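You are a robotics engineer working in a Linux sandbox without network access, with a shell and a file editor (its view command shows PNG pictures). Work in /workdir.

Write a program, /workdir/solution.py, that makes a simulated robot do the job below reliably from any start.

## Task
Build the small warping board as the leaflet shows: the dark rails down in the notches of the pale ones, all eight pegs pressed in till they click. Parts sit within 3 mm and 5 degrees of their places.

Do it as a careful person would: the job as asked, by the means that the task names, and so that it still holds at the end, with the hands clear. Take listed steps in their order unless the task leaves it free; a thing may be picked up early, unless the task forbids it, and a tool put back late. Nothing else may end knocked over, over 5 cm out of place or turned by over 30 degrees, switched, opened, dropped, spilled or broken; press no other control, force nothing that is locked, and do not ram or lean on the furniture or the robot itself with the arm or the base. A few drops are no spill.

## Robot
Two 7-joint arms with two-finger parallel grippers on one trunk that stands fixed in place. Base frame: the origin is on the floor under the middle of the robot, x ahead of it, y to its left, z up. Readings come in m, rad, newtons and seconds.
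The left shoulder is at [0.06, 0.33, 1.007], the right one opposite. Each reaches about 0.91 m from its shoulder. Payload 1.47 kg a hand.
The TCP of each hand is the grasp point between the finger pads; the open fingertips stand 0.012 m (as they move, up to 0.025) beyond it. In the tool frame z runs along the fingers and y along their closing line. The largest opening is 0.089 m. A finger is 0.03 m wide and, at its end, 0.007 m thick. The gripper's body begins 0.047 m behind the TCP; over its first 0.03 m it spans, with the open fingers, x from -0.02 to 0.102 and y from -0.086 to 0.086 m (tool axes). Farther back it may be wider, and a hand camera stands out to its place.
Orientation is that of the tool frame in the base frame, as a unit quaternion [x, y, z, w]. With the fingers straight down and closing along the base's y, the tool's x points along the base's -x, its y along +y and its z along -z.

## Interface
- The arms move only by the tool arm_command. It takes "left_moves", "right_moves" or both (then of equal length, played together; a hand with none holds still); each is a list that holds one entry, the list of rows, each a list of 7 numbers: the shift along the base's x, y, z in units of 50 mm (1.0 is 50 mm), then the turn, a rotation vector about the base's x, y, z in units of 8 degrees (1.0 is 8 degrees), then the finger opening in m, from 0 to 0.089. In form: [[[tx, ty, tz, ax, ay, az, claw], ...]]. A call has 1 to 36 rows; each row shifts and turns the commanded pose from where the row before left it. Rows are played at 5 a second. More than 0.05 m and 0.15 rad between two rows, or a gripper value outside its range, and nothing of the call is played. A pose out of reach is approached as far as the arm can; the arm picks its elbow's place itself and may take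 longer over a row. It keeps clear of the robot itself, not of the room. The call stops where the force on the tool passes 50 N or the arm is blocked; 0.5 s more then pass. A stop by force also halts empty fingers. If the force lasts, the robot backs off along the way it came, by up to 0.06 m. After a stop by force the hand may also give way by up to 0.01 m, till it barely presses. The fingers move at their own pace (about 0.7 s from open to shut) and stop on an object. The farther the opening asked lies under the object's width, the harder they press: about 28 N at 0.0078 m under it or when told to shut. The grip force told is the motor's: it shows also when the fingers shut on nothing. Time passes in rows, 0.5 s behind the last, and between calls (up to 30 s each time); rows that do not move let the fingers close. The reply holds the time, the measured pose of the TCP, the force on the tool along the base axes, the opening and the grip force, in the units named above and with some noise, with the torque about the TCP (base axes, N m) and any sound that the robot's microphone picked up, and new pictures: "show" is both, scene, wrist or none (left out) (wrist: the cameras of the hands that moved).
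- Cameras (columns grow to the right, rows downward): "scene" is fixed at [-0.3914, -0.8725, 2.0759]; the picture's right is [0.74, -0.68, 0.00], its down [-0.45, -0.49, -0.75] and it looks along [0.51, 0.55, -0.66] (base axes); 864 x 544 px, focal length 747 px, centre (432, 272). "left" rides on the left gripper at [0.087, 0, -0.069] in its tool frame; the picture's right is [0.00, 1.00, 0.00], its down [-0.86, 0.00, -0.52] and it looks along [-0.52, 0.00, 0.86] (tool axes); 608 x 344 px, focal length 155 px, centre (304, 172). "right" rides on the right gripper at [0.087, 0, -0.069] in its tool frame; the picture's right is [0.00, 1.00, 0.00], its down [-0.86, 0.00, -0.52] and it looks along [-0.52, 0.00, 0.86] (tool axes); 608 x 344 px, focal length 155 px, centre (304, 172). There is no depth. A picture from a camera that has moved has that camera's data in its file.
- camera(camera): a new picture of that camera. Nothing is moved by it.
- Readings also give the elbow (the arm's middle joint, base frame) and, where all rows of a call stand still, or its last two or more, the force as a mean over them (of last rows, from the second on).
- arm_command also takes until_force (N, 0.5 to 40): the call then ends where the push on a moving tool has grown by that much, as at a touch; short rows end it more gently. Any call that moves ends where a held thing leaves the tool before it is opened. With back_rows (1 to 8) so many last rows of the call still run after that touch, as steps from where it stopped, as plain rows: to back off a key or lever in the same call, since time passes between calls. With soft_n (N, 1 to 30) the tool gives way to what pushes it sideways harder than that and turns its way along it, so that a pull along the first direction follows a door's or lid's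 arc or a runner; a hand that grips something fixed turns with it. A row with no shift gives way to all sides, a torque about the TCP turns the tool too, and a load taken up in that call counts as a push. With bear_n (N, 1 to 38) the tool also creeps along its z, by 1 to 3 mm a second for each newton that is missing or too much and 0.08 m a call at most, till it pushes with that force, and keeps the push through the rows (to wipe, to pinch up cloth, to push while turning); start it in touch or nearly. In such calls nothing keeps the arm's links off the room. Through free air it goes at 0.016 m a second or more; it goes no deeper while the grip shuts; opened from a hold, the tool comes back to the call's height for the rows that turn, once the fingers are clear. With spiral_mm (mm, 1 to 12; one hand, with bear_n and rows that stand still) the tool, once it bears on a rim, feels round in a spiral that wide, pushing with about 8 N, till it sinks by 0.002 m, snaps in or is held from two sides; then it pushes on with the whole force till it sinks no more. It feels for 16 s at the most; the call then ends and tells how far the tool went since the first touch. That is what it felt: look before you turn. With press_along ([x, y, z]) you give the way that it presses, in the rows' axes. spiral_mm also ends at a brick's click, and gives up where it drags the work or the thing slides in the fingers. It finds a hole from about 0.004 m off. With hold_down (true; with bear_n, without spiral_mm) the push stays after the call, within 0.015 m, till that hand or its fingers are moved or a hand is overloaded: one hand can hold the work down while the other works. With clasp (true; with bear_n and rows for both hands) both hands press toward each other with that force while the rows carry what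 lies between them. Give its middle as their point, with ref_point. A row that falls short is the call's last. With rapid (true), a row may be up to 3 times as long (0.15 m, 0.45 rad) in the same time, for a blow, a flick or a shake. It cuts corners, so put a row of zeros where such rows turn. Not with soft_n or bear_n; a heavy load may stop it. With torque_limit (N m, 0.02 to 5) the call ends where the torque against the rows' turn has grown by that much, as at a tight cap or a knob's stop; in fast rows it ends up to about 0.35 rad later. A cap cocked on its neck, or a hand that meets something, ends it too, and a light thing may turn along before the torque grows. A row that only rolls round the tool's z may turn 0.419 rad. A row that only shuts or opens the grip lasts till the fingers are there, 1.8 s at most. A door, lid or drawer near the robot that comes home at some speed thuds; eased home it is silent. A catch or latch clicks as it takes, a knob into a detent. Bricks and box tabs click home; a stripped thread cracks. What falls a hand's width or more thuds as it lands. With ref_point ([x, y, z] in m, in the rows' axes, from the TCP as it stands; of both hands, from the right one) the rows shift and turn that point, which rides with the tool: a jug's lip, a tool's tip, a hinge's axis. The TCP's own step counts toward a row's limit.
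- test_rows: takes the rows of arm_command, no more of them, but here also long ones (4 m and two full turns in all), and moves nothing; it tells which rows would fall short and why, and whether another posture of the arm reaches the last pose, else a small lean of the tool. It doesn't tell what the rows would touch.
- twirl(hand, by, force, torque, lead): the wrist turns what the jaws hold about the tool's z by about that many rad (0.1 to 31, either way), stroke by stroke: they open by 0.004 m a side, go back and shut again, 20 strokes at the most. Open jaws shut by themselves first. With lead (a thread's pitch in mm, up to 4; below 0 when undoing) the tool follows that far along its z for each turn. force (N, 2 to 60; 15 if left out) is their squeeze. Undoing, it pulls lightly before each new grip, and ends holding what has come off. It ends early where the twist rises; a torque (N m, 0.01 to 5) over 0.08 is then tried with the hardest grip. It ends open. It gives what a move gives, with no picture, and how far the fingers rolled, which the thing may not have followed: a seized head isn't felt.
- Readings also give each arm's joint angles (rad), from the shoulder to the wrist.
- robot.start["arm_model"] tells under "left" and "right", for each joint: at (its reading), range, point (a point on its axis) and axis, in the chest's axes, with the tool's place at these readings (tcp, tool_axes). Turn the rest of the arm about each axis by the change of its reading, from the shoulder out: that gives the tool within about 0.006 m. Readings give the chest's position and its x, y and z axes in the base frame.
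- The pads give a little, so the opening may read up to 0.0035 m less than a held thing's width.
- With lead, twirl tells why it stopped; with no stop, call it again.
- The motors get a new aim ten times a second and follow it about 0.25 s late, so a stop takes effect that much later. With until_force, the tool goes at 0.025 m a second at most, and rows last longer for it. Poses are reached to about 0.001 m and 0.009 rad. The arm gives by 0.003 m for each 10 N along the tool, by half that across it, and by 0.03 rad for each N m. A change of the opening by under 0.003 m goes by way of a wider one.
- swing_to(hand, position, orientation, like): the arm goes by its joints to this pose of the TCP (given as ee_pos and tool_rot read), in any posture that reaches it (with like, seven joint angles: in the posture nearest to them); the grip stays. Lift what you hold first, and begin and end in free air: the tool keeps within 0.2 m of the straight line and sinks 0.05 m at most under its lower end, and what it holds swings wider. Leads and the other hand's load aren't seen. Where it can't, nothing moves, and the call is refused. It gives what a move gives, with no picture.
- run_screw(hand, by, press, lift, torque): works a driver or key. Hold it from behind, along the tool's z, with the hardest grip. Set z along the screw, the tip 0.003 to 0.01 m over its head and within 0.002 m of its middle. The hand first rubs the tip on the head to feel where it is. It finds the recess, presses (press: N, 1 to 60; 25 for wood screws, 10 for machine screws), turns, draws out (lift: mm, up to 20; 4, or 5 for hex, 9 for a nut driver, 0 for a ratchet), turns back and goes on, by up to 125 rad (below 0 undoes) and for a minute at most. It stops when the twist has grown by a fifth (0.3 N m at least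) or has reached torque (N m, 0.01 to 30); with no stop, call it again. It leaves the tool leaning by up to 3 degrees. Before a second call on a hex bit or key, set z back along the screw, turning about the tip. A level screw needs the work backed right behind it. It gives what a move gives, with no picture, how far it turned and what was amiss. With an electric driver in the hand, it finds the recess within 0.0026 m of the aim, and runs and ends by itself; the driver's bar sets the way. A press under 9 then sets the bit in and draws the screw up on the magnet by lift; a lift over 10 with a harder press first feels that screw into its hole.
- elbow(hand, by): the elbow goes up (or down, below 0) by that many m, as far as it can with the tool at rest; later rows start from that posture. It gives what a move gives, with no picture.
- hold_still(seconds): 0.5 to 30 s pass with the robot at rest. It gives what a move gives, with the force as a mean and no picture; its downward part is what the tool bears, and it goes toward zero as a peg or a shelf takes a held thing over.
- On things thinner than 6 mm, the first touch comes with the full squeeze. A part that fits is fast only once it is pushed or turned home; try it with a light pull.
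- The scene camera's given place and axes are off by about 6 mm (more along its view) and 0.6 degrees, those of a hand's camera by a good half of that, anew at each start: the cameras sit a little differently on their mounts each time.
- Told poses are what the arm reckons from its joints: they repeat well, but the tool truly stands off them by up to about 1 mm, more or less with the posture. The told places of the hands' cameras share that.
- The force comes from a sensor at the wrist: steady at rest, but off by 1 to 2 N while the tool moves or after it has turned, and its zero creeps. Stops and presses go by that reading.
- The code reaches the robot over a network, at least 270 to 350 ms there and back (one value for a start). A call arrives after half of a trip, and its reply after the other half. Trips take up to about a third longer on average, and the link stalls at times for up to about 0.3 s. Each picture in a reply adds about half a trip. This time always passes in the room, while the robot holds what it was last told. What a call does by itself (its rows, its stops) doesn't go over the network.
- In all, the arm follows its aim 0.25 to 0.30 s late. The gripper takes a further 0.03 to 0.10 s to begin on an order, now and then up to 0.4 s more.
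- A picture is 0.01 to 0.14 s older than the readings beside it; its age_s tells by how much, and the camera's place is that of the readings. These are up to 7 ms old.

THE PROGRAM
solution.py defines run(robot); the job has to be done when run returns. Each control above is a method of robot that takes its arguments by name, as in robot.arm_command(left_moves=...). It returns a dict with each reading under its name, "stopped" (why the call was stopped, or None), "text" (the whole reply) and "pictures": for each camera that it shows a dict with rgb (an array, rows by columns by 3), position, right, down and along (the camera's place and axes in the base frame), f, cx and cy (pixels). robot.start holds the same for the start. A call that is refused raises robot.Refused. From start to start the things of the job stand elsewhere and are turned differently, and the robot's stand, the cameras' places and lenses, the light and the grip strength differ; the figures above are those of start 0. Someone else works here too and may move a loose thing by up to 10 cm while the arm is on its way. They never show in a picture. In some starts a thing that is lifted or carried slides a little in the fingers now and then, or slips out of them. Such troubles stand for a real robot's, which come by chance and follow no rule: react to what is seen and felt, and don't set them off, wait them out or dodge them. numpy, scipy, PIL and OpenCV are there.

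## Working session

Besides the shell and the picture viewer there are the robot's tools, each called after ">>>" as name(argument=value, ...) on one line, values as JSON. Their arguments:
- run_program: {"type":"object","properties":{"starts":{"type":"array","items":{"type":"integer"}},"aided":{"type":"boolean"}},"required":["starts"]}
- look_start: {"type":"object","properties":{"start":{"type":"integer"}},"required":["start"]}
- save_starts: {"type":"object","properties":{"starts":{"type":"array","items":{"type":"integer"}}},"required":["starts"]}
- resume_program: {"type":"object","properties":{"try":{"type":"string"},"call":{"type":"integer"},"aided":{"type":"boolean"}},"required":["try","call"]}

Start 0 reads:
time: 0.0
left_ee_pos: [0.2297, 0.5697, 0.9889]
left_tool_rot: [0.0, 1.0, 0.0, 0.0]
left_force: [0.0, 0.0, 0.0]
left_moment: [0.0, 0.0, 0.0]
left_finger_gap: 0.0888
left_finger_force: 0.0
left_joint angles: [-0.834, -0.637, -0.099, 2.536, -0.063, 1.241, 2.246]
left_elbow: [-0.033, 0.2351, 1.273]
right_ee_pos: [0.448, -0.1168, 0.9963]
right_tool_rot: [0.001, 1.0, 0.0, 0.0]
right_force: [0.0, 0.0, 0.0]
right_moment: [0.0, 0.0, 0.0]
right_finger_gap: 0.0888
right_finger_force: 0.0
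right_joint angles: [0.586, -0.106, -0.08, 2.073, -0.009, 1.173, -2.63]
right_elbow: [0.079, -0.3219, 1.304]
chest position: [0.0001, -0.0001, 1.0071]
chest axes: [[1.0, -0.0004, 0.0], [0.0004, 1.0, 0.0], [0.0, 0.0, 1.0]]
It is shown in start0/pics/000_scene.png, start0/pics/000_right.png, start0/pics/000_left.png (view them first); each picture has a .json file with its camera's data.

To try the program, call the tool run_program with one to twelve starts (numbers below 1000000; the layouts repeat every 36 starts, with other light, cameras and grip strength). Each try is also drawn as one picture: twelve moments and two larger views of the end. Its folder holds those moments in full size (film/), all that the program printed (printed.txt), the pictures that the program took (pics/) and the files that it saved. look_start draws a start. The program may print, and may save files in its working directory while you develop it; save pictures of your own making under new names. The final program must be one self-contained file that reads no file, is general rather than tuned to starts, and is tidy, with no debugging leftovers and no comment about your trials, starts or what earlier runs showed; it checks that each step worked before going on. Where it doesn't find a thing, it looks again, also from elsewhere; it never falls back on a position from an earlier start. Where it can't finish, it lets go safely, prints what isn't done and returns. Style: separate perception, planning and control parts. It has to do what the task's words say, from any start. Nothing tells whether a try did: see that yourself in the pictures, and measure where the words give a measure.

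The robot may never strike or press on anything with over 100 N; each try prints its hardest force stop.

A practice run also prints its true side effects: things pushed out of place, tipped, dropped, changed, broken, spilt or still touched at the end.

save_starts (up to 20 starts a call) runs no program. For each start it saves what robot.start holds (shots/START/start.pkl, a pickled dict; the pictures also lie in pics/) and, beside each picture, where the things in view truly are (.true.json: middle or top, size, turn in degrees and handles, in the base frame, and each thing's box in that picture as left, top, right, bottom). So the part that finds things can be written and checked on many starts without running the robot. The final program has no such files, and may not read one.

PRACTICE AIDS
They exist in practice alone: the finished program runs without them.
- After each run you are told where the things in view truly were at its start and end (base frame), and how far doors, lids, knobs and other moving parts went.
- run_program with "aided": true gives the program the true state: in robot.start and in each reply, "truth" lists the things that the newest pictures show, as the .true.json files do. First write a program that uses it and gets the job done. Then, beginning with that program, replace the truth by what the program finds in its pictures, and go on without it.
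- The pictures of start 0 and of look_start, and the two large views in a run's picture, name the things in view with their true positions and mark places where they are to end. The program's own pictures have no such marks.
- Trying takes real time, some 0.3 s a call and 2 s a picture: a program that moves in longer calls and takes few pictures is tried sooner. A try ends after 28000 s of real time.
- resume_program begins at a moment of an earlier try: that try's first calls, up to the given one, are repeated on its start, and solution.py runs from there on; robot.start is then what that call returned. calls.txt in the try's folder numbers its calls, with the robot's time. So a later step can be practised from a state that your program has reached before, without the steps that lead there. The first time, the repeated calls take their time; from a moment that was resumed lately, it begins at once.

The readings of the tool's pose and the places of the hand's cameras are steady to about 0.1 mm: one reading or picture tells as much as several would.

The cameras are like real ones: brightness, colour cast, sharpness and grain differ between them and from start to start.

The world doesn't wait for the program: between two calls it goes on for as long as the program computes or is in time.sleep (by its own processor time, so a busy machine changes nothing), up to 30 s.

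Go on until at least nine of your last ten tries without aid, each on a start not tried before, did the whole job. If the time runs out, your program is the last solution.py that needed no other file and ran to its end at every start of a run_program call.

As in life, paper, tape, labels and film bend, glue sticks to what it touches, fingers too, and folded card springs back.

```bash
cd /workdir; ls -laR . | head -50; cat start0/pics/*.json; nproc; free -g; python3 -c "import cv2, scipy, numpy; print(cv2.__version__, scipy.__version__, numpy.__version__)"; python3 --version
```

```text
.:
total 16
drwxr-xr-x  4 agent agent 4096 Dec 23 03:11 .
drwxr-xr-x 22 root  root  4096 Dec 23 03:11 ..
drwxr-xr-x  2 agent agent 4096 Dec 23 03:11 pics
drwxr-xr-x  3 agent agent 4096 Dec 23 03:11 start0

./pics:
total 8
drwxr-xr-x 2 agent agent 4096 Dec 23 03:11 .
drwxr-xr-x 4 agent agent 4096 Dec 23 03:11 ..

./start0:
total 12
drwxr-xr-x 3 agent agent 4096 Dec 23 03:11 .
drwxr-xr-x 4 agent agent 4096 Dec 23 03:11 ..
drwxr-xr-x 2 agent agent 4096 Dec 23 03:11 pics

./start0/pics:
total 1124
drwxr-xr-x 2 agent agent   4096 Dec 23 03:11 .
drwxr-xr-x 3 agent agent   4096 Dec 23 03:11 ..
-rw-r--r-- 1 agent agent    195 Jan  1  1970 000_left.json
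-rw-r--r-- 1 agent agent 247158 Jan  1  1970 000_left.png
-rw-r--r-- 1 agent agent    194 Jan  1  1970 000_right.json
-rw-r--r-- 1 agent agent 302793 Jan  1  1970 000_right.png
-rw-r--r-- 1 agent agent    200 Jan  1  1970 000_scene.json
-rw-r--r-- 1 agent agent 577107 Jan  1  1970 000_scene.png
{"position": [0.1434, 0.57, 1.0586], "right": [-0.0004, 1.0, -0.0017], "down": [0.8561, 0.0012, 0.5169], "along": [0.5169, -0.0013, -0.8561], "f": 155.0, "cx": 304.0, "cy": 172.0, "age_s": 0.047}{"position": [0.3608, -0.1164, 1.0657], "right": [0.0, 1.0, -0.0013], "down": [0.8555, 0.0007, 0.5178], "along": [0.5178, -0.0011, -0.8555], "f": 155.0, "cx": 304.0, "cy": 172.0, "age_s": 0.031}{"position": [-0.3914, -0.8725, 2.0759], "right": [0.7353, -0.6778, 0.0], "down": [-0.4475, -0.4854, -0.7511], "along": [0.5091, 0.5522, -0.6602], "f": 747.3, "cx": 432.0, "cy": 272.0, "age_s": 0.096}2
               total        used        free      shared  buff/cache   available
Mem:               3           0           3           0           0           3
Swap:              0           0           0
4.12.0 1.16.1 2.3.5
Python 3.13.15
```

View /workdir/start0/pics/000_scene.png

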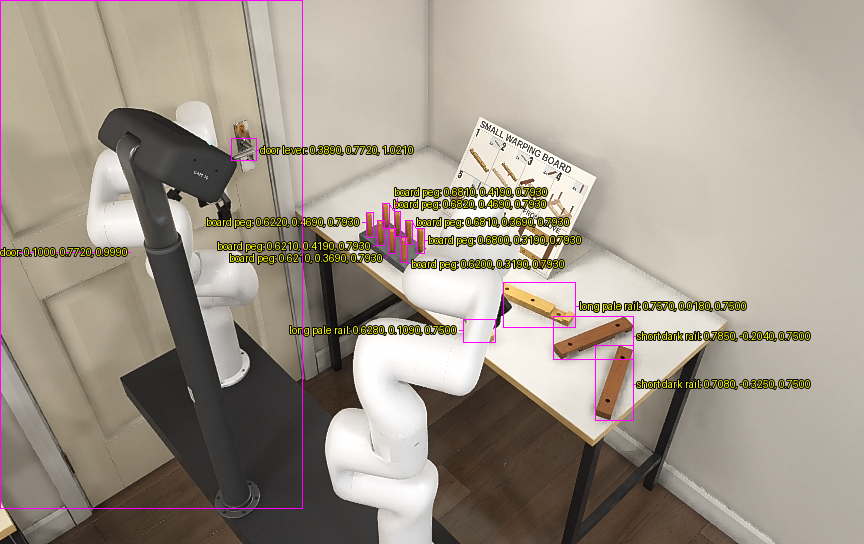

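View /workdir/start0/pics/000_right.png

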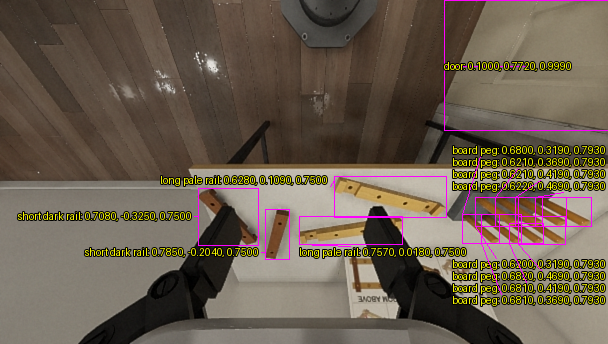

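View /workdir/start0/pics/000_left.png

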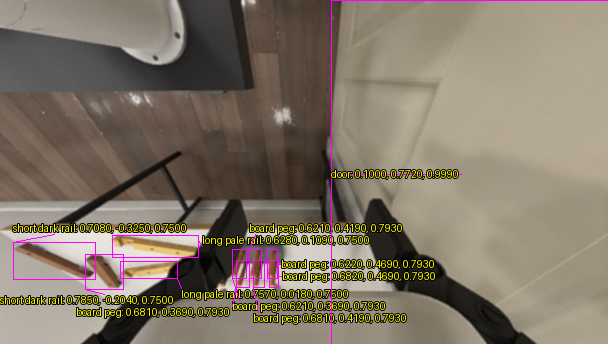

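>>> save_starts(starts=[0,1,2,3,4,5,6,7,8,9,10,11,12,13,14,15,16,17])

```text
shots/0: start.pkl, pics/000_scene.true.json, pics/000_right.true.json, pics/000_left.true.json
shots/1: start.pkl, pics/000_scene.true.json, pics/000_right.true.json, pics/000_left.true.json
shots/2: start.pkl, pics/000_scene.true.json, pics/000_right.true.json, pics/000_left.true.json
shots/3: start.pkl, pics/000_scene.true.json, pics/000_right.true.json, pics/000_left.true.json
shots/4: start.pkl, pics/000_scene.true.json, pics/000_right.true.json, pics/000_left.true.json
shots/5: start.pkl, pics/000_scene.true.json, pics/000_right.true.json, pics/000_left.true.json
shots/6: start.pkl, pics/000_scene.true.json, pics/000_right.true.json, pics/000_left.true.json
shots/7: start.pkl, pics/000_scene.true.json, pics/000_right.true.json, pics/000_left.true.json
shots/8: start.pkl, pics/000_scene.true.json, pics/000_right.true.json, pics/000_left.true.json
shots/9: start.pkl, pics/000_scene.true.json, pics/000_right.true.json, pics/000_left.true.json
shots/10: start.pkl, pics/000_scene.true.json, pics/000_right.true.json, pics/000_left.true.json
shots/11: start.pkl, pics/000_scene.true.json, pics/000_right.true.json, pics/000_left.true.json
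shots/12: start.pkl, pics/000_scene.true.json, pics/000_right.true.json, pics/000_left.true.json
shots/13: start.pkl, pics/000_scene.true.json, pics/000_right.true.json, pics/000_left.true.json
shots/14: start.pkl, pics/000_scene.true.json, pics/000_right.true.json, pics/000_left.true.json
shots/15: start.pkl, pics/000_scene.true.json, pics/000_right.true.json, pics/000_left.true.json
shots/16: start.pkl, pics/000_scene.true.json, pics/000_right.true.json, pics/000_left.true.json
shots/17: start.pkl, pics/000_scene.true.json, pics/000_right.true.json, pics/000_left.true.json
```

```bash
cd /workdir; ls shots/0 shots/0/pics; cat shots/0/pics/000_scene.true.json; echo; python3 -c "
import pickle
d=pickle.load(open('shots/0/start.pkl','rb'))
for k,v in d.items():
    if k=='pictures':
        for c,p in v.items(): print(c,{a:(b if a!='rgb' else b.shape) for a,b in p.items()})
    else: print(k,repr(v))
"
```

```text
shots/0:
pics
start.pkl

shots/0/pics:
000_left.json
000_left.png
000_left.true.json
000_right.json
000_right.png
000_right.true.json
000_scene.json
000_scene.png
000_scene.true.json
{"time_s": 0.0, "things": [{"name": "long pale rail", "centre": [0.628, 0.109, 0.75], "size": [0.3, 0.036, 0.02], "yaw": -107.0, "tilt": 0, "foot_top_z": [0.74, 0.76], "box": [463, 319, 495, 342]}, {"name": "long pale rail", "centre": [0.757, 0.018, 0.75], "size": [0.3, 0.036, 0.02], "yaw": -77.0, "tilt": 0, "foot_top_z": [0.74, 0.76], "box": [503, 282, 575, 327]}, {"name": "short dark rail", "centre": [0.785, -0.204, 0.75], "size": [0.216, 0.036, 0.02], "yaw": 165.0, "tilt": 0, "foot_top_z": [0.74, 0.76], "box": [553, 316, 633, 359]}, {"name": "short dark rail", "centre": [0.708, -0.325, 0.75], "size": [0.216, 0.036, 0.02], "yaw": 23.0, "tilt": 0, "foot_top_z": [0.74, 0.76], "box":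 [595, 345, 633, 420]}, {"name": "board peg", "centre": [0.622, 0.469, 0.793], "size": [0.017, 0.017, 0.093], "yaw": 179.0, "tilt": 0, "foot_top_z": [0.747, 0.84], "box": [366, 212, 373, 237]}, {"name": "board peg", "centre": [0.621, 0.419, 0.793], "size": [0.017, 0.017, 0.093], "yaw": 179.0, "tilt": 0, "foot_top_z": [0.747, 0.84], "box": [377, 220, 384, 245]}, {"name": "board peg", "centre": [0.621, 0.369, 0.793], "size": [0.017, 0.017, 0.093], "yaw": 179.0, "tilt": 0, "foot_top_z": [0.747, 0.84], "box": [389, 228, 395, 253]}, {"name": "board peg", "centre": [0.62, 0.319, 0.793], "size": [0.017, 0.017, 0.093], "yaw": 179.0, "tilt": 0, "foot_top_z": [0.747, 0.84], "box": [401, 237, 407, 262]}, {"name": "board peg", "centre": [0.682, 0.469, 0.793], "size": [0.017, 0.017, 0.093], "yaw": 179.0, "tilt": 0, "foot_top_z": [0.747, 0.84], "box": [382, 203, 389, 228]}, {"name": "board peg", "centre": [0.681, 0.419, 0.793], "size": [0.017, 0.017, 0.093], "yaw": 179.0, "tilt": 0, "foot_top_z": [0.747, 0.84], "box": [394, 211, 400, 236]}, {"name": "board peg", "centre": [0.681, 0.369, 0.793], "size": [0.017, 0.017, 0.093], "yaw": 179.0, "tilt": 0, "foot_top_z": [0.747, 0.84], "box": [405, 220, 412, 244]}, {"name": "board peg", "centre": [0.68, 0.319, 0.793], "size": [0.017, 0.017, 0.093], "yaw": 179.0, "tilt": 0, "foot_top_z": [0.747, 0.84], "box": [417, 228, 424, 253]}, {"name": "door", "centre": [0.1, 0.772, 0.999], "handles": [[0.372, 0.692, 0.978]], "moves": "turns", "axis": [0.0, 0.0, -1.0], "pivot": [-0.292, 0.748, 1.0], "now": 0.0, "shut_open": [0.0, 100.0], "box": [0, 0, 302, 508]}, {"name": "door lever", "centre": [0.389, 0.772, 1.021], "handles": [[0.358, 0.694, 1.022]], "moves": "turns", "axis": [0.0, -1.0, 0.0], "pivot": [0.428, 0.752, 1.02], "now": -0.0, "shut_open": [0.0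, 40.0], "box": [231, 138, 256, 160]}]}
stopped None
text 'time: 0.0\nleft_ee_pos: [0.2297, 0.5697, 0.9889]\nleft_tool_rot: [0.0, 1.0, 0.0, 0.0]\nleft_force: [0.0, 0.0, 0.0]\nleft_moment: [0.0, 0.0, 0.0]\nleft_finger_gap: 0.0888\nleft_finger_force: 0.0\nleft_joint angles: [-0.834, -0.637, -0.099, 2.536, -0.063, 1.241, 2.246]\nleft_elbow: [-0.033, 0.2351, 1.273]\nright_ee_pos: [0.448, -0.1168, 0.9963]\nright_tool_rot: [0.001, 1.0, 0.0, 0.0]\nright_force: [0.0, 0.0, 0.0]\nright_moment: [0.0, 0.0, 0.0]\nright_finger_gap: 0.0888\nright_finger_force: 0.0\nright_joint angles: [0.586, -0.106, -0.08, 2.073, -0.009, 1.173, -2.63]\nright_elbow: [0.079, -0.3219, 1.304]\nchest position: [0.0001, -0.0001, 1.0071]\nchest axes: [[1.0, -0.0004, 0.0], [0.0004, 1.0, 0.0], [0.0, 0.0, 1.0]]'
time 0.0
left_ee_pos [0.2297, 0.5697, 0.9889]
left_tool_rot [0.0, 1.0, 0.0, 0.0]
left_force [0.0, 0.0, 0.0]
left_moment [0.0, 0.0, 0.0]
left_finger_gap 0.0888
left_finger_force 0.0
left_joint angles [-0.834, -0.637, -0.099, 2.536, -0.063, 1.241, 2.246]
left_elbow [-0.033, 0.2351, 1.273]
right_ee_pos [0.448, -0.1168, 0.9963]
right_tool_rot [0.001, 1.0, 0.0, 0.0]
right_force [0.0, 0.0, 0.0]
right_moment [0.0, 0.0, 0.0]
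right_finger_gap 0.0888
right_finger_force 0.0
right_joint angles [0.586, -0.106, -0.08, 2.073, -0.009, 1.173, -2.63]
right_elbow [0.079, -0.3219, 1.304]
chest position [0.0001, -0.0001, 1.0071]
chest axes [[1.0, -0.0004, 0.0], [0.0004, 1.0, 0.0], [0.0, 0.0, 1.0]]
scene {'position': array([-0.3914, -0.8725,  2.0759]), 'right': array([ 0.7353, -0.6778,  0.    ]), 'down': array([-0.4475, -0.4854, -0.7511]), 'along': array([ 0.5091,  0.5522, -0.6602]), 'f': 747.3, 'cx': 432.0, 'cy': 272.0, 'age_s': 0.096, 'rgb': (544, 864, 3)}
right {'position': array([ 0.3608, -0.1164,  1.0657]), 'right': array([ 0.    ,  1.    , -0.0013]), 'down': array([8.555e-01, 7.000e-04, 5.178e-01]), 'along': array([ 0.5178, -0.0011, -0.8555]), 'f': 155.0, 'cx': 304.0, 'cy': 172.0, 'age_s': 0.031, 'rgb': (344, 608, 3)}
left {'position': array([0.1434, 0.57  , 1.0586]), 'right': array([-4.0e-04,  1.0e+00, -1.7e-03]), 'down': array([0.8561, 0.0012, 0.5169]), 'along': array([ 0.5169, -0.0013, -0.8561]), 'f': 155.0, 'cx': 304.0, 'cy': 172.0, 'age_s': 0.047, 'rgb': (344, 608, 3)}
arm_model {'left': {'at': [-0.83462, -0.63792, -0.09966, 2.53666, -0.06266, 1.24163, 2.24694], 'range': [[-3.05433, 3.05433], [-2.02458, 2.05949], [-3.05433, 3.05433], [-0.05236, 3.15905], [-3.05433, 3.05433], [-1.65806, 3.10669], [-3.05433, 3.05433]], 'point': [[0.06, 0.33, 0.0], [0.06, 0.33, 0.0], [-0.0572, 0.2007, 0.2354], [-0.0328, 0.2353, 0.2665], [0.1819, 0.5106, 0.2288], [0.1819, 0.5106, 0.2288], [0.2294, 0.5698, 0.1317]], 'axis': [[0.0, 0.0, -1.0], [-0.741, 0.6715, 0.0], [0.3999, 0.4413, -0.8034], [-0.791, 0.6089, -0.0592], [-0.5922, -0.7378, 0.3238], [-0.7798, 0.626, 0.0], [0.0003, 0.0004, 1.0]], 'slides': [False, False, False, False, False, False, False], 'tcp': [0.2294, 0.5698, -0.0181], 'tool_axes': [[-1.0, 0.0002, 0.0003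], [0.0002, 1.0, -0.0004], [-0.0003, -0.0004, -1.0]]}, 'right': {'at': [0.58573, -0.10716, -0.07959, 2.07415, -0.00942, 1.17373, -2.63073], 'range': [[-3.05433, 3.05433], [-2.02458, 2.05949], [-3.05433, 3.05433], [-0.05236, 3.15905], [-3.05433, 3.05433], [-1.65806, 3.10669], [-3.05433, 3.05433]], 'point': [[0.06, -0.33, 0.0], [0.06, -0.33, 0.0], [0.0339, -0.3473, 0.2913], [0.0796, -0.322, 0.2969], [0.3817, -0.1537, 0.2361], [0.3817, -0.1537, 0.2361], [0.4481, -0.1166, 0.1392]], 'axis': [[0.0, 0.0, 1.0], [-0.5529, 0.8333, 0.0], [-0.0891, -0.0591, 0.9943], [-0.4853, 0.8743, 0.0085], [0.8049, 0.4505, -0.3862], [-0.4885, 0.8726, -0.0002], [0.0006, 0.0001, -1.0]], 'slides': [False, False, False, False, False, False, False], 'tcp': [0.4482, -0.1166, -0.0106], 'tool_axes': [[-1.0, 0.0006, -0.0006], [0.0006, 1.0, 0.0001], [0.0006, 0.0001, -1.0]]}}
```

View /workdir/shots/0/pics/000_scene.png

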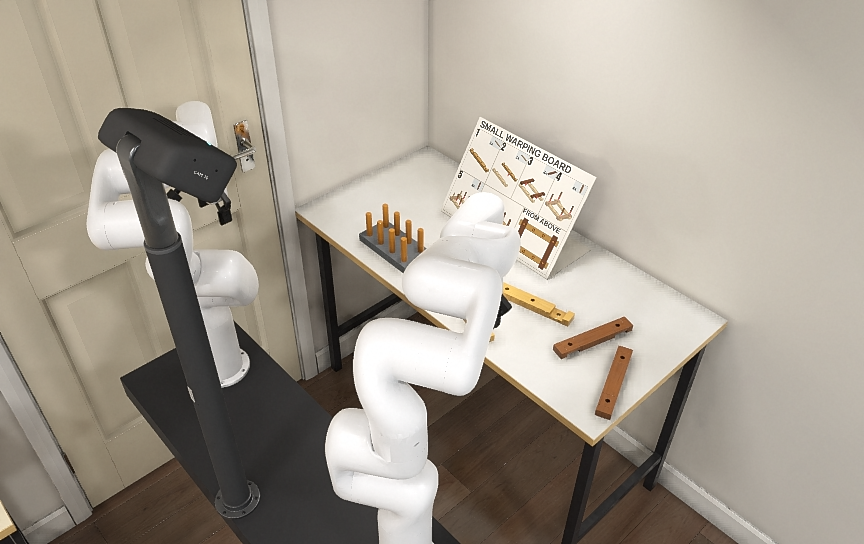

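>>> save_starts(starts=[18,19,20,21,22,23,24,25,26,27,28,29,30,31,32,33,34,35])

```text
shots/18: start.pkl, pics/000_scene.true.json, pics/000_right.true.json, pics/000_left.true.json
shots/19: start.pkl, pics/000_scene.true.json, pics/000_right.true.json, pics/000_left.true.json
shots/20: start.pkl, pics/000_scene.true.json, pics/000_right.true.json, pics/000_left.true.json
shots/21: start.pkl, pics/000_scene.true.json, pics/000_right.true.json, pics/000_left.true.json
shots/22: start.pkl, pics/000_scene.true.json, pics/000_right.true.json, pics/000_left.true.json
shots/23: start.pkl, pics/000_scene.true.json, pics/000_right.true.json, pics/000_left.true.json
shots/24: start.pkl, pics/000_scene.true.json, pics/000_right.true.json, pics/000_left.true.json
shots/25: start.pkl, pics/000_scene.true.json, pics/000_right.true.json, pics/000_left.true.json
shots/26: start.pkl, pics/000_scene.true.json, pics/000_right.true.json, pics/000_left.true.json
shots/27: start.pkl, pics/000_scene.true.json, pics/000_right.true.json, pics/000_left.true.json
shots/28: start.pkl, pics/000_scene.true.json, pics/000_right.true.json, pics/000_left.true.json
shots/29: start.pkl, pics/000_scene.true.json, pics/000_right.true.json, pics/000_left.true.json
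shots/30: start.pkl, pics/000_scene.true.json, pics/000_right.true.json, pics/000_left.true.json
shots/31: start.pkl, pics/000_scene.true.json, pics/000_right.true.json, pics/000_left.true.json
shots/32: start.pkl, pics/000_scene.true.json, pics/000_right.true.json, pics/000_left.true.json
shots/33: start.pkl, pics/000_scene.true.json, pics/000_right.true.json, pics/000_left.true.json
shots/34: start.pkl, pics/000_scene.true.json, pics/000_right.true.json, pics/000_left.true.json
shots/35: start.pkl, pics/000_scene.true.json, pics/000_right.true.json, pics/000_left.true.json
```

```bash
cd /workdir; mkdir -p dev; cat > dev/mont.py <<'E'
import sys, cv2, numpy as np
def mont(files, out, cols=3, scale=1.0):
    ims=[cv2.imread(f) if isinstance(f,str) else f for f in files]
    ims=[cv2.resize(i,None,fx=scale,fy=scale,interpolation=cv2.INTER_AREA if scale<1 else cv2.INTER_CUBIC) for i in ims]
    h=max(i.shape[0] for i in ims); w=max(i.shape[1] for i in ims)
    rows=(len(ims)+cols-1)//cols
    M=np.zeros((rows*h,cols*w,3),np.uint8)
    for k,i in enumerate(ims):
        M[(k//cols)*h:(k//cols)*h+i.shape[0],(k%cols)*w:(k%cols)*w+i.shape[1]]=i
    cv2.imwrite(out,M)
if __name__=='__main__':
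    mont(sys.argv[4:],sys.argv[1],int(sys.argv[2]),float(sys.argv[3]))
E
python3 dev/mont.py dev/m1.png 3 0.75 $(for i in 1 2 3 4 5 6 7 8 9; do echo shots/$i/pics/000_scene.png; done)
python3 - <<'E'
import json,pickle
for s in range(36):
    try: d=pickle.load(open(f'/workdir/shots/{s}/start.pkl','rb'))
    except: continue
    th={}
    for c in ['scene','left','right']:
        for t in json.load(open(f'/workdir/shots/{s}/pics/000_{c}.true.json'))['things']:
            th[(t['name'],tuple(t['centre']))]=t
    print(s,'L',d['left_ee_pos'],'R',d['right_ee_pos'],'chest',d['chest position'],'cam',d['pictures']['scene']['position'])
    import numpy as np
    pg=[t for t in th.values() if 'peg' in t['name']]
    print('   pegs',len(pg),np.round(np.mean([t['centre'] for t in pg],0),3),pg[0]['yaw'],pg[0]['size'],pg[0]['foot_top_z'],'|',' '.join(f"{t['name'].split()[-2] if 'rail' in t['name'] else t['name']}{t['centre'][:2]}{t.get('yaw')}{'' if t.get('tilt',0)==0 else 'T%s'%t['tilt']}{t['size'][0] if 'size' in t else ''}" for t in th.values() if 'peg' not in t['name'] and 'lever' not in t['name']))
E
```

```text
0 L [0.2297, 0.5697, 0.9889] R [0.448, -0.1168, 0.9963] chest [0.0001, -0.0001, 1.0071] cam [-0.3914 -0.8725  2.0759]
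   pegs 8 [0.651 0.394 0.793] 179.0 [0.017, 0.017, 0.093] [0.747, 0.84] | pale[0.628, 0.109]-107.00.3 pale[0.757, 0.018]-77.00.3 dark[0.785, -0.204]165.00.216 dark[0.708, -0.325]23.00.216 door[0.1, 0.772]None
1 L [0.2926, 0.5088, 1.0866] R [0.5644, -0.3338, 0.9995] chest [0.0001, 0.0, 1.0069] cam [0.1266 0.4534 1.7497]
   pegs 8 [0.637 0.212 0.793] -161.0 [0.017, 0.017, 0.093] [0.747, 0.84] | pale[0.585, -0.136]104.00.3 pale[0.734, -0.068]-85.00.3 dark[0.694, -0.374]15.00.216 dark[0.721, -0.461]177.00.216 door[0.05, 0.622]None
2 L [0.3096, 0.6437, 1.0902] R [0.4558, -0.0809, 0.9851] chest [0.0001, -0.0, 1.0071] cam [-0.3952 -1.8131  1.5751]
   pegs 8 [0.719 0.376 0.793] 180.0 [0.017, 0.017, 0.093] [0.747, 0.84] | pale[0.623, 0.022]-88.00.3 pale[0.737, 0.048]105.00.3 dark[0.758, -0.204]4.00.216 dark[0.624, -0.298]-19.00.216 door[0.05, 0.772]None
3 L [0.5508, 0.2186, 0.9906] R [0.448, -0.1168, 0.996] chest [-0.0, 0.0001, 1.0069] cam [ 0.088  -0.7382  1.1155]
   pegs 9 [0.655 0.276 0.788] 159.0 [0.017, 0.017, 0.093] [0.747, 0.84] | pale[0.619, -0.002]89.00.3 pale[0.749, -0.027]-75.00.3 dark[0.556, -0.239]-91.00.216 dark[0.79, -0.31]82.00.216 leaflet[0.936, 0.187]-90.00.42
4 L [0.2688, 0.5368, 1.0884] R [0.418, -0.1982, 1.0837] chest [-0.0001, 0.0, 1.007] cam [ 0.3235 -0.8071  1.4316]
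   pegs 8 [0.629 0.256 0.793] 177.0 [0.017, 0.017, 0.093] [0.747, 0.84] | pale[0.59, -0.056]-87.00.3 pale[0.78, -0.061]85.00.3 dark[0.654, -0.229]-89.00.216 dark[0.921, -0.296]61.00.216 door[0.1, 0.672]None
5 L [0.2651, 0.5403, 1.0268] R [0.4254, -0.1828, 1.083] chest [-0.0, -0.0001, 1.0069] cam [0.1615 0.5318 1.7251]
   pegs 8 [0.684 0.275 0.793] -155.0 [0.017, 0.017, 0.093] [0.747, 0.84] | pale[0.606, -0.021]-93.00.3 pale[0.726, -0.008]87.00.3 dark[0.748, -0.277]-1.00.216 dark[0.632, -0.353]-9.00.216 door[0.05, 0.722]None
6 L [0.4415, 0.1389, 1.0259] R [0.4153, -0.2043, 1.0332] chest [-0.0, -0.0001, 1.007] cam [ 0.2128 -0.7492  1.3876]
   pegs 9 [0.699 0.201 0.788] -146.0 [0.017, 0.017, 0.093] [0.747, 0.84] | pale[0.625, -0.082]74.00.3 pale[0.752, -0.136]97.00.3 dark[0.679, -0.355]-12.00.216 dark[0.674, -0.477]-7.00.216
7 L [0.488, 0.3969, 1.0521] R [0.4879, -0.1107, 1.0537] chest [-0.0001, -0.0, 1.0071] cam [0.3441 0.1075 1.7959]
   pegs 9 [0.621 0.402 0.788] 146.0 [0.017, 0.017, 0.093] [0.747, 0.84] | pale[0.591, 0.103]68.00.3 pale[0.766, 0.231]96.00.3 dark[0.646, -0.124]9.00.216 dark[0.726, -0.279]4.00.216
8 L [0.4172, 0.2005, 1.0124] R [0.4136, -0.2076, 1.0612] chest [-0.0002, -0.0, 1.007] cam [ 0.1332 -0.9029  1.081 ]
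   pegs 9 [0.643 0.224 0.788] -172.0 [0.017, 0.017, 0.093] [0.747, 0.84] | pale[0.61, -0.091]-91.00.3 pale[0.799, -0.246]76.00.3 dark[0.544, -0.168]92.00.216 dark[0.583, -0.414]-72.00.216
9 L [0.263, 0.5423, 1.0446] R [0.4228, -0.1885, 1.0349] chest [0.0001, -0.0002, 1.0069] cam [ 0.3447 -0.5512  1.6832]
   pegs 8 [0.632 0.332 0.793] -171.0 [0.017, 0.017, 0.093] [0.747, 0.84] | pale[0.599, -0.055]-83.00.3 pale[0.722, 0.002]96.00.3 dark[0.652, -0.276]-15.00.216 dark[0.7, -0.371]-176.00.216 door[0.05, 0.722]None
10 L [0.2487, 0.5551, 0.9974] R [0.4312, -0.1678, 1.0245] chest [-0.0001, -0.0001, 1.0072] cam [ 0.1524 -0.327   1.7091]
   pegs 8 [0.726 0.3   0.793] 175.0 [0.017, 0.017, 0.093] [0.747, 0.84] | pale[0.6, 0.048]-94.00.3 pale[0.526, 0.076]-93.00.3 dark[0.794, -0.057]116.00.216 dark[0.74, -0.279]-17.00.216 door[0.05, 0.772]None
11 L [0.4061, 0.2219, 1.0905] R [0.5843, -0.2688, 0.9992] chest [0.0, 0.0, 1.0068] cam [0.0658 0.577  1.3959]
   pegs 9 [0.578 0.252 0.788] -172.0 [0.017, 0.017, 0.093] [0.747, 0.84] | pale[0.656, -0.046]163.00.3 pale[0.693, 0.271]84.00.3 dark[0.666, -0.162]3.00.216 dark[0.819, -0.276]164.00.216
12 L [0.3282, 0.6272, 1.0674] R [0.4441, -0.1302, 1.0182] chest [0.0001, 0.0, 1.0072] cam [ 0.2747 -0.7742  1.2692]
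   pegs 8 [0.664 0.314 0.793] -148.0 [0.017, 0.017, 0.093] [0.747, 0.84] | pale[0.683, -0.003]-84.00.3 pale[0.834, 0.036]-89.00.3 dark[0.727, -0.214]-7.00.216 dark[0.802, -0.319]-10.00.216 door[0.1, 0.772]None
13 L [0.3436, 0.6127, 1.0322] R [0.4319, -0.1657, 1.0374] chest [-0.0001, 0.0001, 1.0071] cam [-0.1872 -0.8543  2.1138]
   pegs 8 [0.615 0.314 0.793] -173.0 [0.017, 0.017, 0.093] [0.747, 0.84] | pale[0.681, -0.106]-8.00.3 pale[0.76, 0.152]-89.00.3 dark[0.622, -0.233]-4.00.216 dark[0.66, -0.304]-3.00.216 door[0.05, 0.772]None
14 L [0.3463, 0.6103, 1.0856] R [0.44, -0.1432, 1.015] chest [-0.0, 0.0001, 1.0071] cam [-0.1593 -0.8499  2.2283]
   pegs 8 [0.698 0.31  0.793] 179.0 [0.017, 0.017, 0.093] [0.747, 0.84] | pale[0.628, -0.091]74.00.3 pale[0.769, -0.043]-79.00.3 dark[0.652, -0.273]0.00.216 dark[0.648, -0.357]16.00.216 door[0.05, 0.722]None
15 L [0.2516, 0.5524, 1.0496] R [0.4373, -0.1505, 1.0588] chest [-0.0001, -0.0002, 1.0071] cam [-0.0097 -0.6372  1.9761]
   pegs 8 [0.618 0.334 0.793] -160.0 [0.017, 0.017, 0.093] [0.747, 0.84] | pale[0.589, 0.02]-109.00.3 pale[0.747, -0.022]-109.00.3 dark[0.755, -0.243]-22.00.216 dark[0.654, -0.372]-20.00.216 door[0.05, 0.722]None
16 L [0.2412, 0.5613, 1.0354] R [0.453, -0.094, 0.9888] chest [-0.0001, 0.0002, 1.0071] cam [0.1754 0.6046 1.7181]
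   pegs 8 [0.642 0.358 0.793] 164.0 [0.017, 0.017, 0.093] [0.747, 0.84] | pale[0.58, 0.043]-87.00.3 pale[0.728, 0.035]110.00.3 dark[0.766, -0.223]-10.00.216 dark[0.616, -0.319]166.00.216 door[0.05, 0.772]None
17 L [0.2971, 0.5033, 1.1005] R [0.4156, -0.2041, 1.0423] chest [0.0, 0.0, 1.007] cam [ 0.344  -0.0193  1.9474]
   pegs 8 [0.68  0.18  0.793] -161.0 [0.017, 0.017, 0.093] [0.747, 0.84] | pale[0.6, -0.143]-103.00.3 pale[0.703, -0.112]87.00.3 dark[0.787, -0.374]13.00.216 dark[0.677, -0.465]172.00.216 door[0.05, 0.622]None
18 L [0.4207, 0.1929, 1.0564] R [0.4497, -0.1097, 1.0418] chest [-0.0002, 0.0001, 1.0071] cam [0.4394 0.5135 1.6478]
   pegs 9 [0.581 0.333 0.788] 175.0 [0.017, 0.017, 0.093] [0.747, 0.84] | pale[0.579, 0.008]-87.00.3 pale[0.738, 0.095]93.00.3 dark[0.667, -0.239]13.00.216 dark[0.705, -0.372]12.00.216
19 L [0.3162, 0.6379, 1.0771] R [0.4348, -0.1582, 1.0369] chest [0.0, -0.0, 1.0069] cam [ 0.3511 -0.689   1.4329]
   pegs 8 [0.716 0.363 0.793] 153.0 [0.017, 0.017, 0.093] [0.747, 0.84] | pale[0.562, -0.007]-92.00.3 pale[0.751, 0.028]-74.00.3 dark[0.636, -0.155]-92.00.216 dark[0.633, -0.304]1.00.216 door[0.05, 0.772]None
20 L [0.2986, 0.6518, 1.0901] R [0.4419, -0.1375, 1.0059] chest [-0.0001, -0.0001, 1.0069] cam [-0.4335 -0.6678  2.1205]
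   pegs 8 [0.648 0.371 0.793] 180.0 [0.017, 0.017, 0.093] [0.747, 0.84] | pale[0.531, 0.043]93.00.3 pale[0.679, 0.033]-62.00.3 dark[0.663, -0.186]-2.00.216 dark[0.66, -0.269]11.00.216 door[0.05, 0.822]None
21 L [0.4987, 0.3352, 1.0208] R [0.3868, -0.0621, 1.064] chest [0.0001, 0.0001, 1.0071] cam [0.2837 0.5691 1.6402]
   pegs 9 [0.713 0.405 0.788] 174.0 [0.017, 0.017, 0.093] [0.747, 0.84] | pale[0.575, 0.087]-90.00.3 pale[0.662, 0.008]-97.00.3 dark[0.692, -0.202]8.00.216 dark[0.634, -0.298]0.00.216 leaflet[0.903, 0.301]-94.00.42
22 L [0.2579, 0.5475, 0.9837] R [0.4354, -0.1554, 1.0467] chest [0.0, -0.0002, 1.007] cam [0.3078 0.1734 1.8832]
   pegs 8 [0.69  0.325 0.793] 170.0 [0.017, 0.017, 0.093] [0.747, 0.84] | pale[0.656, -0.02]-103.00.3 pale[0.773, -0.008]-92.00.3 dark[0.691, -0.23]6.00.216 dark[0.736, -0.329]11.00.216 door[0.1, 0.772]None
23 L [0.5094, 0.1908, 0.9866] R [0.56, -0.3129, 1.0104] chest [0.0, -0.0001, 1.0068] cam [ 0.3784 -0.0572  1.7783]
   pegs 9 [0.595 0.17  0.788] 179.0 [0.017, 0.017, 0.093] [0.747, 0.84] | pale[0.579, -0.104]-84.00.3 pale[0.738, 0.165]-104.00.3 dark[0.653, -0.358]13.00.216 dark[0.782, -0.219]153.00.216
24 L [0.2676, 0.5379, 1.0588] R [0.4418, -0.1375, 1.0147] chest [-0.0001, -0.0, 1.007] cam [0.0978 0.5777 1.672 ]
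   pegs 8 [0.679 0.275 0.793] 156.0 [0.017, 0.017, 0.093] [0.747, 0.84] | pale[0.594, -0.026]-88.00.3 pale[0.681, -0.048]79.00.3 dark[0.654, -0.284]7.00.216 dark[0.728, -0.376]-168.00.216 door[0.05, 0.722]None
25 L [0.5611, 0.3394, 1.0051] R [0.3797, -0.0973, 1.0646] chest [-0.0001, 0.0, 1.007] cam [ 0.3538 -0.5448  1.5336]
   pegs 9 [0.621 0.394 0.788] -174.0 [0.017, 0.017, 0.093] [0.747, 0.84] | pale[0.571, 0.063]-85.00.3 pale[0.754, 0.12]-85.00.3 dark[0.56, -0.232]95.00.216 dark[0.82, -0.263]4.00.216 leaflet[0.931, 0.275]-90.00.42
26 L [0.2462, 0.557, 1.0347] R [0.4391, -0.1465, 1.0396] chest [-0.0001, 0.0, 1.0068] cam [ 0.2385 -0.8683  1.7775]
   pegs 8 [0.739 0.306 0.793] 166.0 [0.017, 0.017, 0.093] [0.747, 0.84] | pale[0.609, 0.067]-94.00.3 pale[0.746, 0.032]-76.00.3 dark[0.766, -0.196]-12.00.216 dark[0.712, -0.284]-7.00.216 door[0.1, 0.772]None
27 L [0.4968, 0.196, 0.9864] R [0.5872, -0.2027, 0.9854] chest [0.0001, 0.0, 1.0069] cam [-0.3314 -0.9198  2.0382]
   pegs 9 [0.586 0.288 0.788] 177.0 [0.017, 0.017, 0.093] [0.747, 0.84] | pale[0.606, -0.085]-78.00.3 pale[0.748, -0.058]-95.00.3 dark[0.643, -0.271]1.00.216 dark[0.615, -0.365]-19.00.216 leaflet[0.913, 0.249]-88.00.42
28 L [0.2538, 0.5505, 0.9914] R [0.451, -0.1033, 1.0103] chest [-0.0, 0.0, 1.0068] cam [-0.3297 -1.6375  2.1187]
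   pegs 8 [0.597 0.307 0.793] -176.0 [0.017, 0.017, 0.093] [0.747, 0.84] | pale[0.642, 0.023]89.00.3 pale[0.718, 0.27]86.00.3 dark[0.779, -0.206]11.00.216 dark[0.715, -0.341]-27.00.216 door[0.05, 0.722]None
29 L [0.4137, 0.2073, 1.0903] R [0.451, -0.2286, 1.0874] chest [0.0001, -0.0, 1.0071] cam [0.3891 0.5481 1.6238]
   pegs 9 [0.607 0.278 0.788] -177.0 [0.017, 0.017, 0.093] [0.747, 0.84] | pale[0.575, -0.111]-85.00.3 pale[0.739, 0.083]84.00.3 dark[0.735, -0.174]165.00.216 dark[0.73, -0.282]-12.00.216
30 L [0.2596, 0.5456, 0.9877] R [0.4496, -0.1086, 1.0309] chest [-0.0, 0.0, 1.007] cam [ 0.2229 -0.995   1.6179]
   pegs 8 [0.628 0.306 0.793] -180.0 [0.017, 0.017, 0.093] [0.747, 0.84] | pale[0.607, -0.023]-66.00.3 pale[0.745, -0.028]-84.00.3 dark[0.658, -0.272]2.00.216 dark[0.656, -0.335]-1.00.216 door[0.05, 0.722]None
31 L [0.263, 0.5426, 1.0839] R [0.4278, -0.177, 1.0406] chest [-0.0, -0.0001, 1.007] cam [ 0.1486 -0.6934  1.9813]
   pegs 8 [0.719 0.328 0.793] 170.0 [0.017, 0.017, 0.093] [0.747, 0.84] | pale[0.628, -0.051]-74.00.3 pale[0.756, -0.053]-86.00.3 dark[0.795, -0.275]-173.00.216 dark[0.721, -0.358]176.00.216 door[0.05, 0.722]None
32 L [0.2751, 0.5301, 1.0898] R [0.4419, -0.1391, 1.0156] chest [-0.0001, 0.0, 1.007] cam [0.1105 0.0354 2.2366]
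   pegs 8 [0.724 0.244 0.793] 180.0 [0.017, 0.017, 0.093] [0.747, 0.84] | pale[0.606, -0.036]-84.00.3 pale[0.691, -0.172]-86.00.3 dark[0.77, -0.157]86.00.216 dark[0.642, -0.416]-14.00.216 door[0.05, 0.672]None
33 L [0.2909, 0.6568, 1.0537] R [0.386, -0.0684, 1.0608] chest [0.0001, 0.0001, 1.007] cam [0.3243 0.209  1.9212]
   pegs 8 [0.673 0.416 0.793] -171.0 [0.017, 0.017, 0.093] [0.747, 0.84] | pale[0.638, 0.067]-84.00.3 pale[0.756, 0.128]-89.00.3 dark[0.809, -0.144]-16.00.216 dark[0.686, -0.28]172.00.216 door[0.1, 0.822]None
34 L [0.2827, 0.5219, 1.0718] R [0.4796, -0.2439, 0.9935] chest [-0.0001, -0.0001, 1.007] cam [0.1585 0.4779 1.759 ]
   pegs 8 [0.652 0.269 0.793] -164.0 [0.017, 0.017, 0.093] [0.747, 0.84] | pale[0.633, -0.113]-70.00.3 pale[0.77, -0.045]-83.00.3 dark[0.683, -0.331]170.00.216 dark[0.687, -0.428]-3.00.216 door[0.1, 0.672]None
35 L [0.4311, 0.1685, 1.0582] R [0.4152, -0.2062, 1.0351] chest [0.0, -0.0, 1.0071] cam [0.3935 0.4372 1.6237]
   pegs 9 [0.628 0.2   0.788] -173.0 [0.017, 0.017, 0.093] [0.747, 0.84] | pale[0.594, -0.09]-68.00.3 pale[0.724, -0.138]-90.00.3 dark[0.687, -0.339]-10.00.216 dark[0.762, -0.433]1.00.216
```

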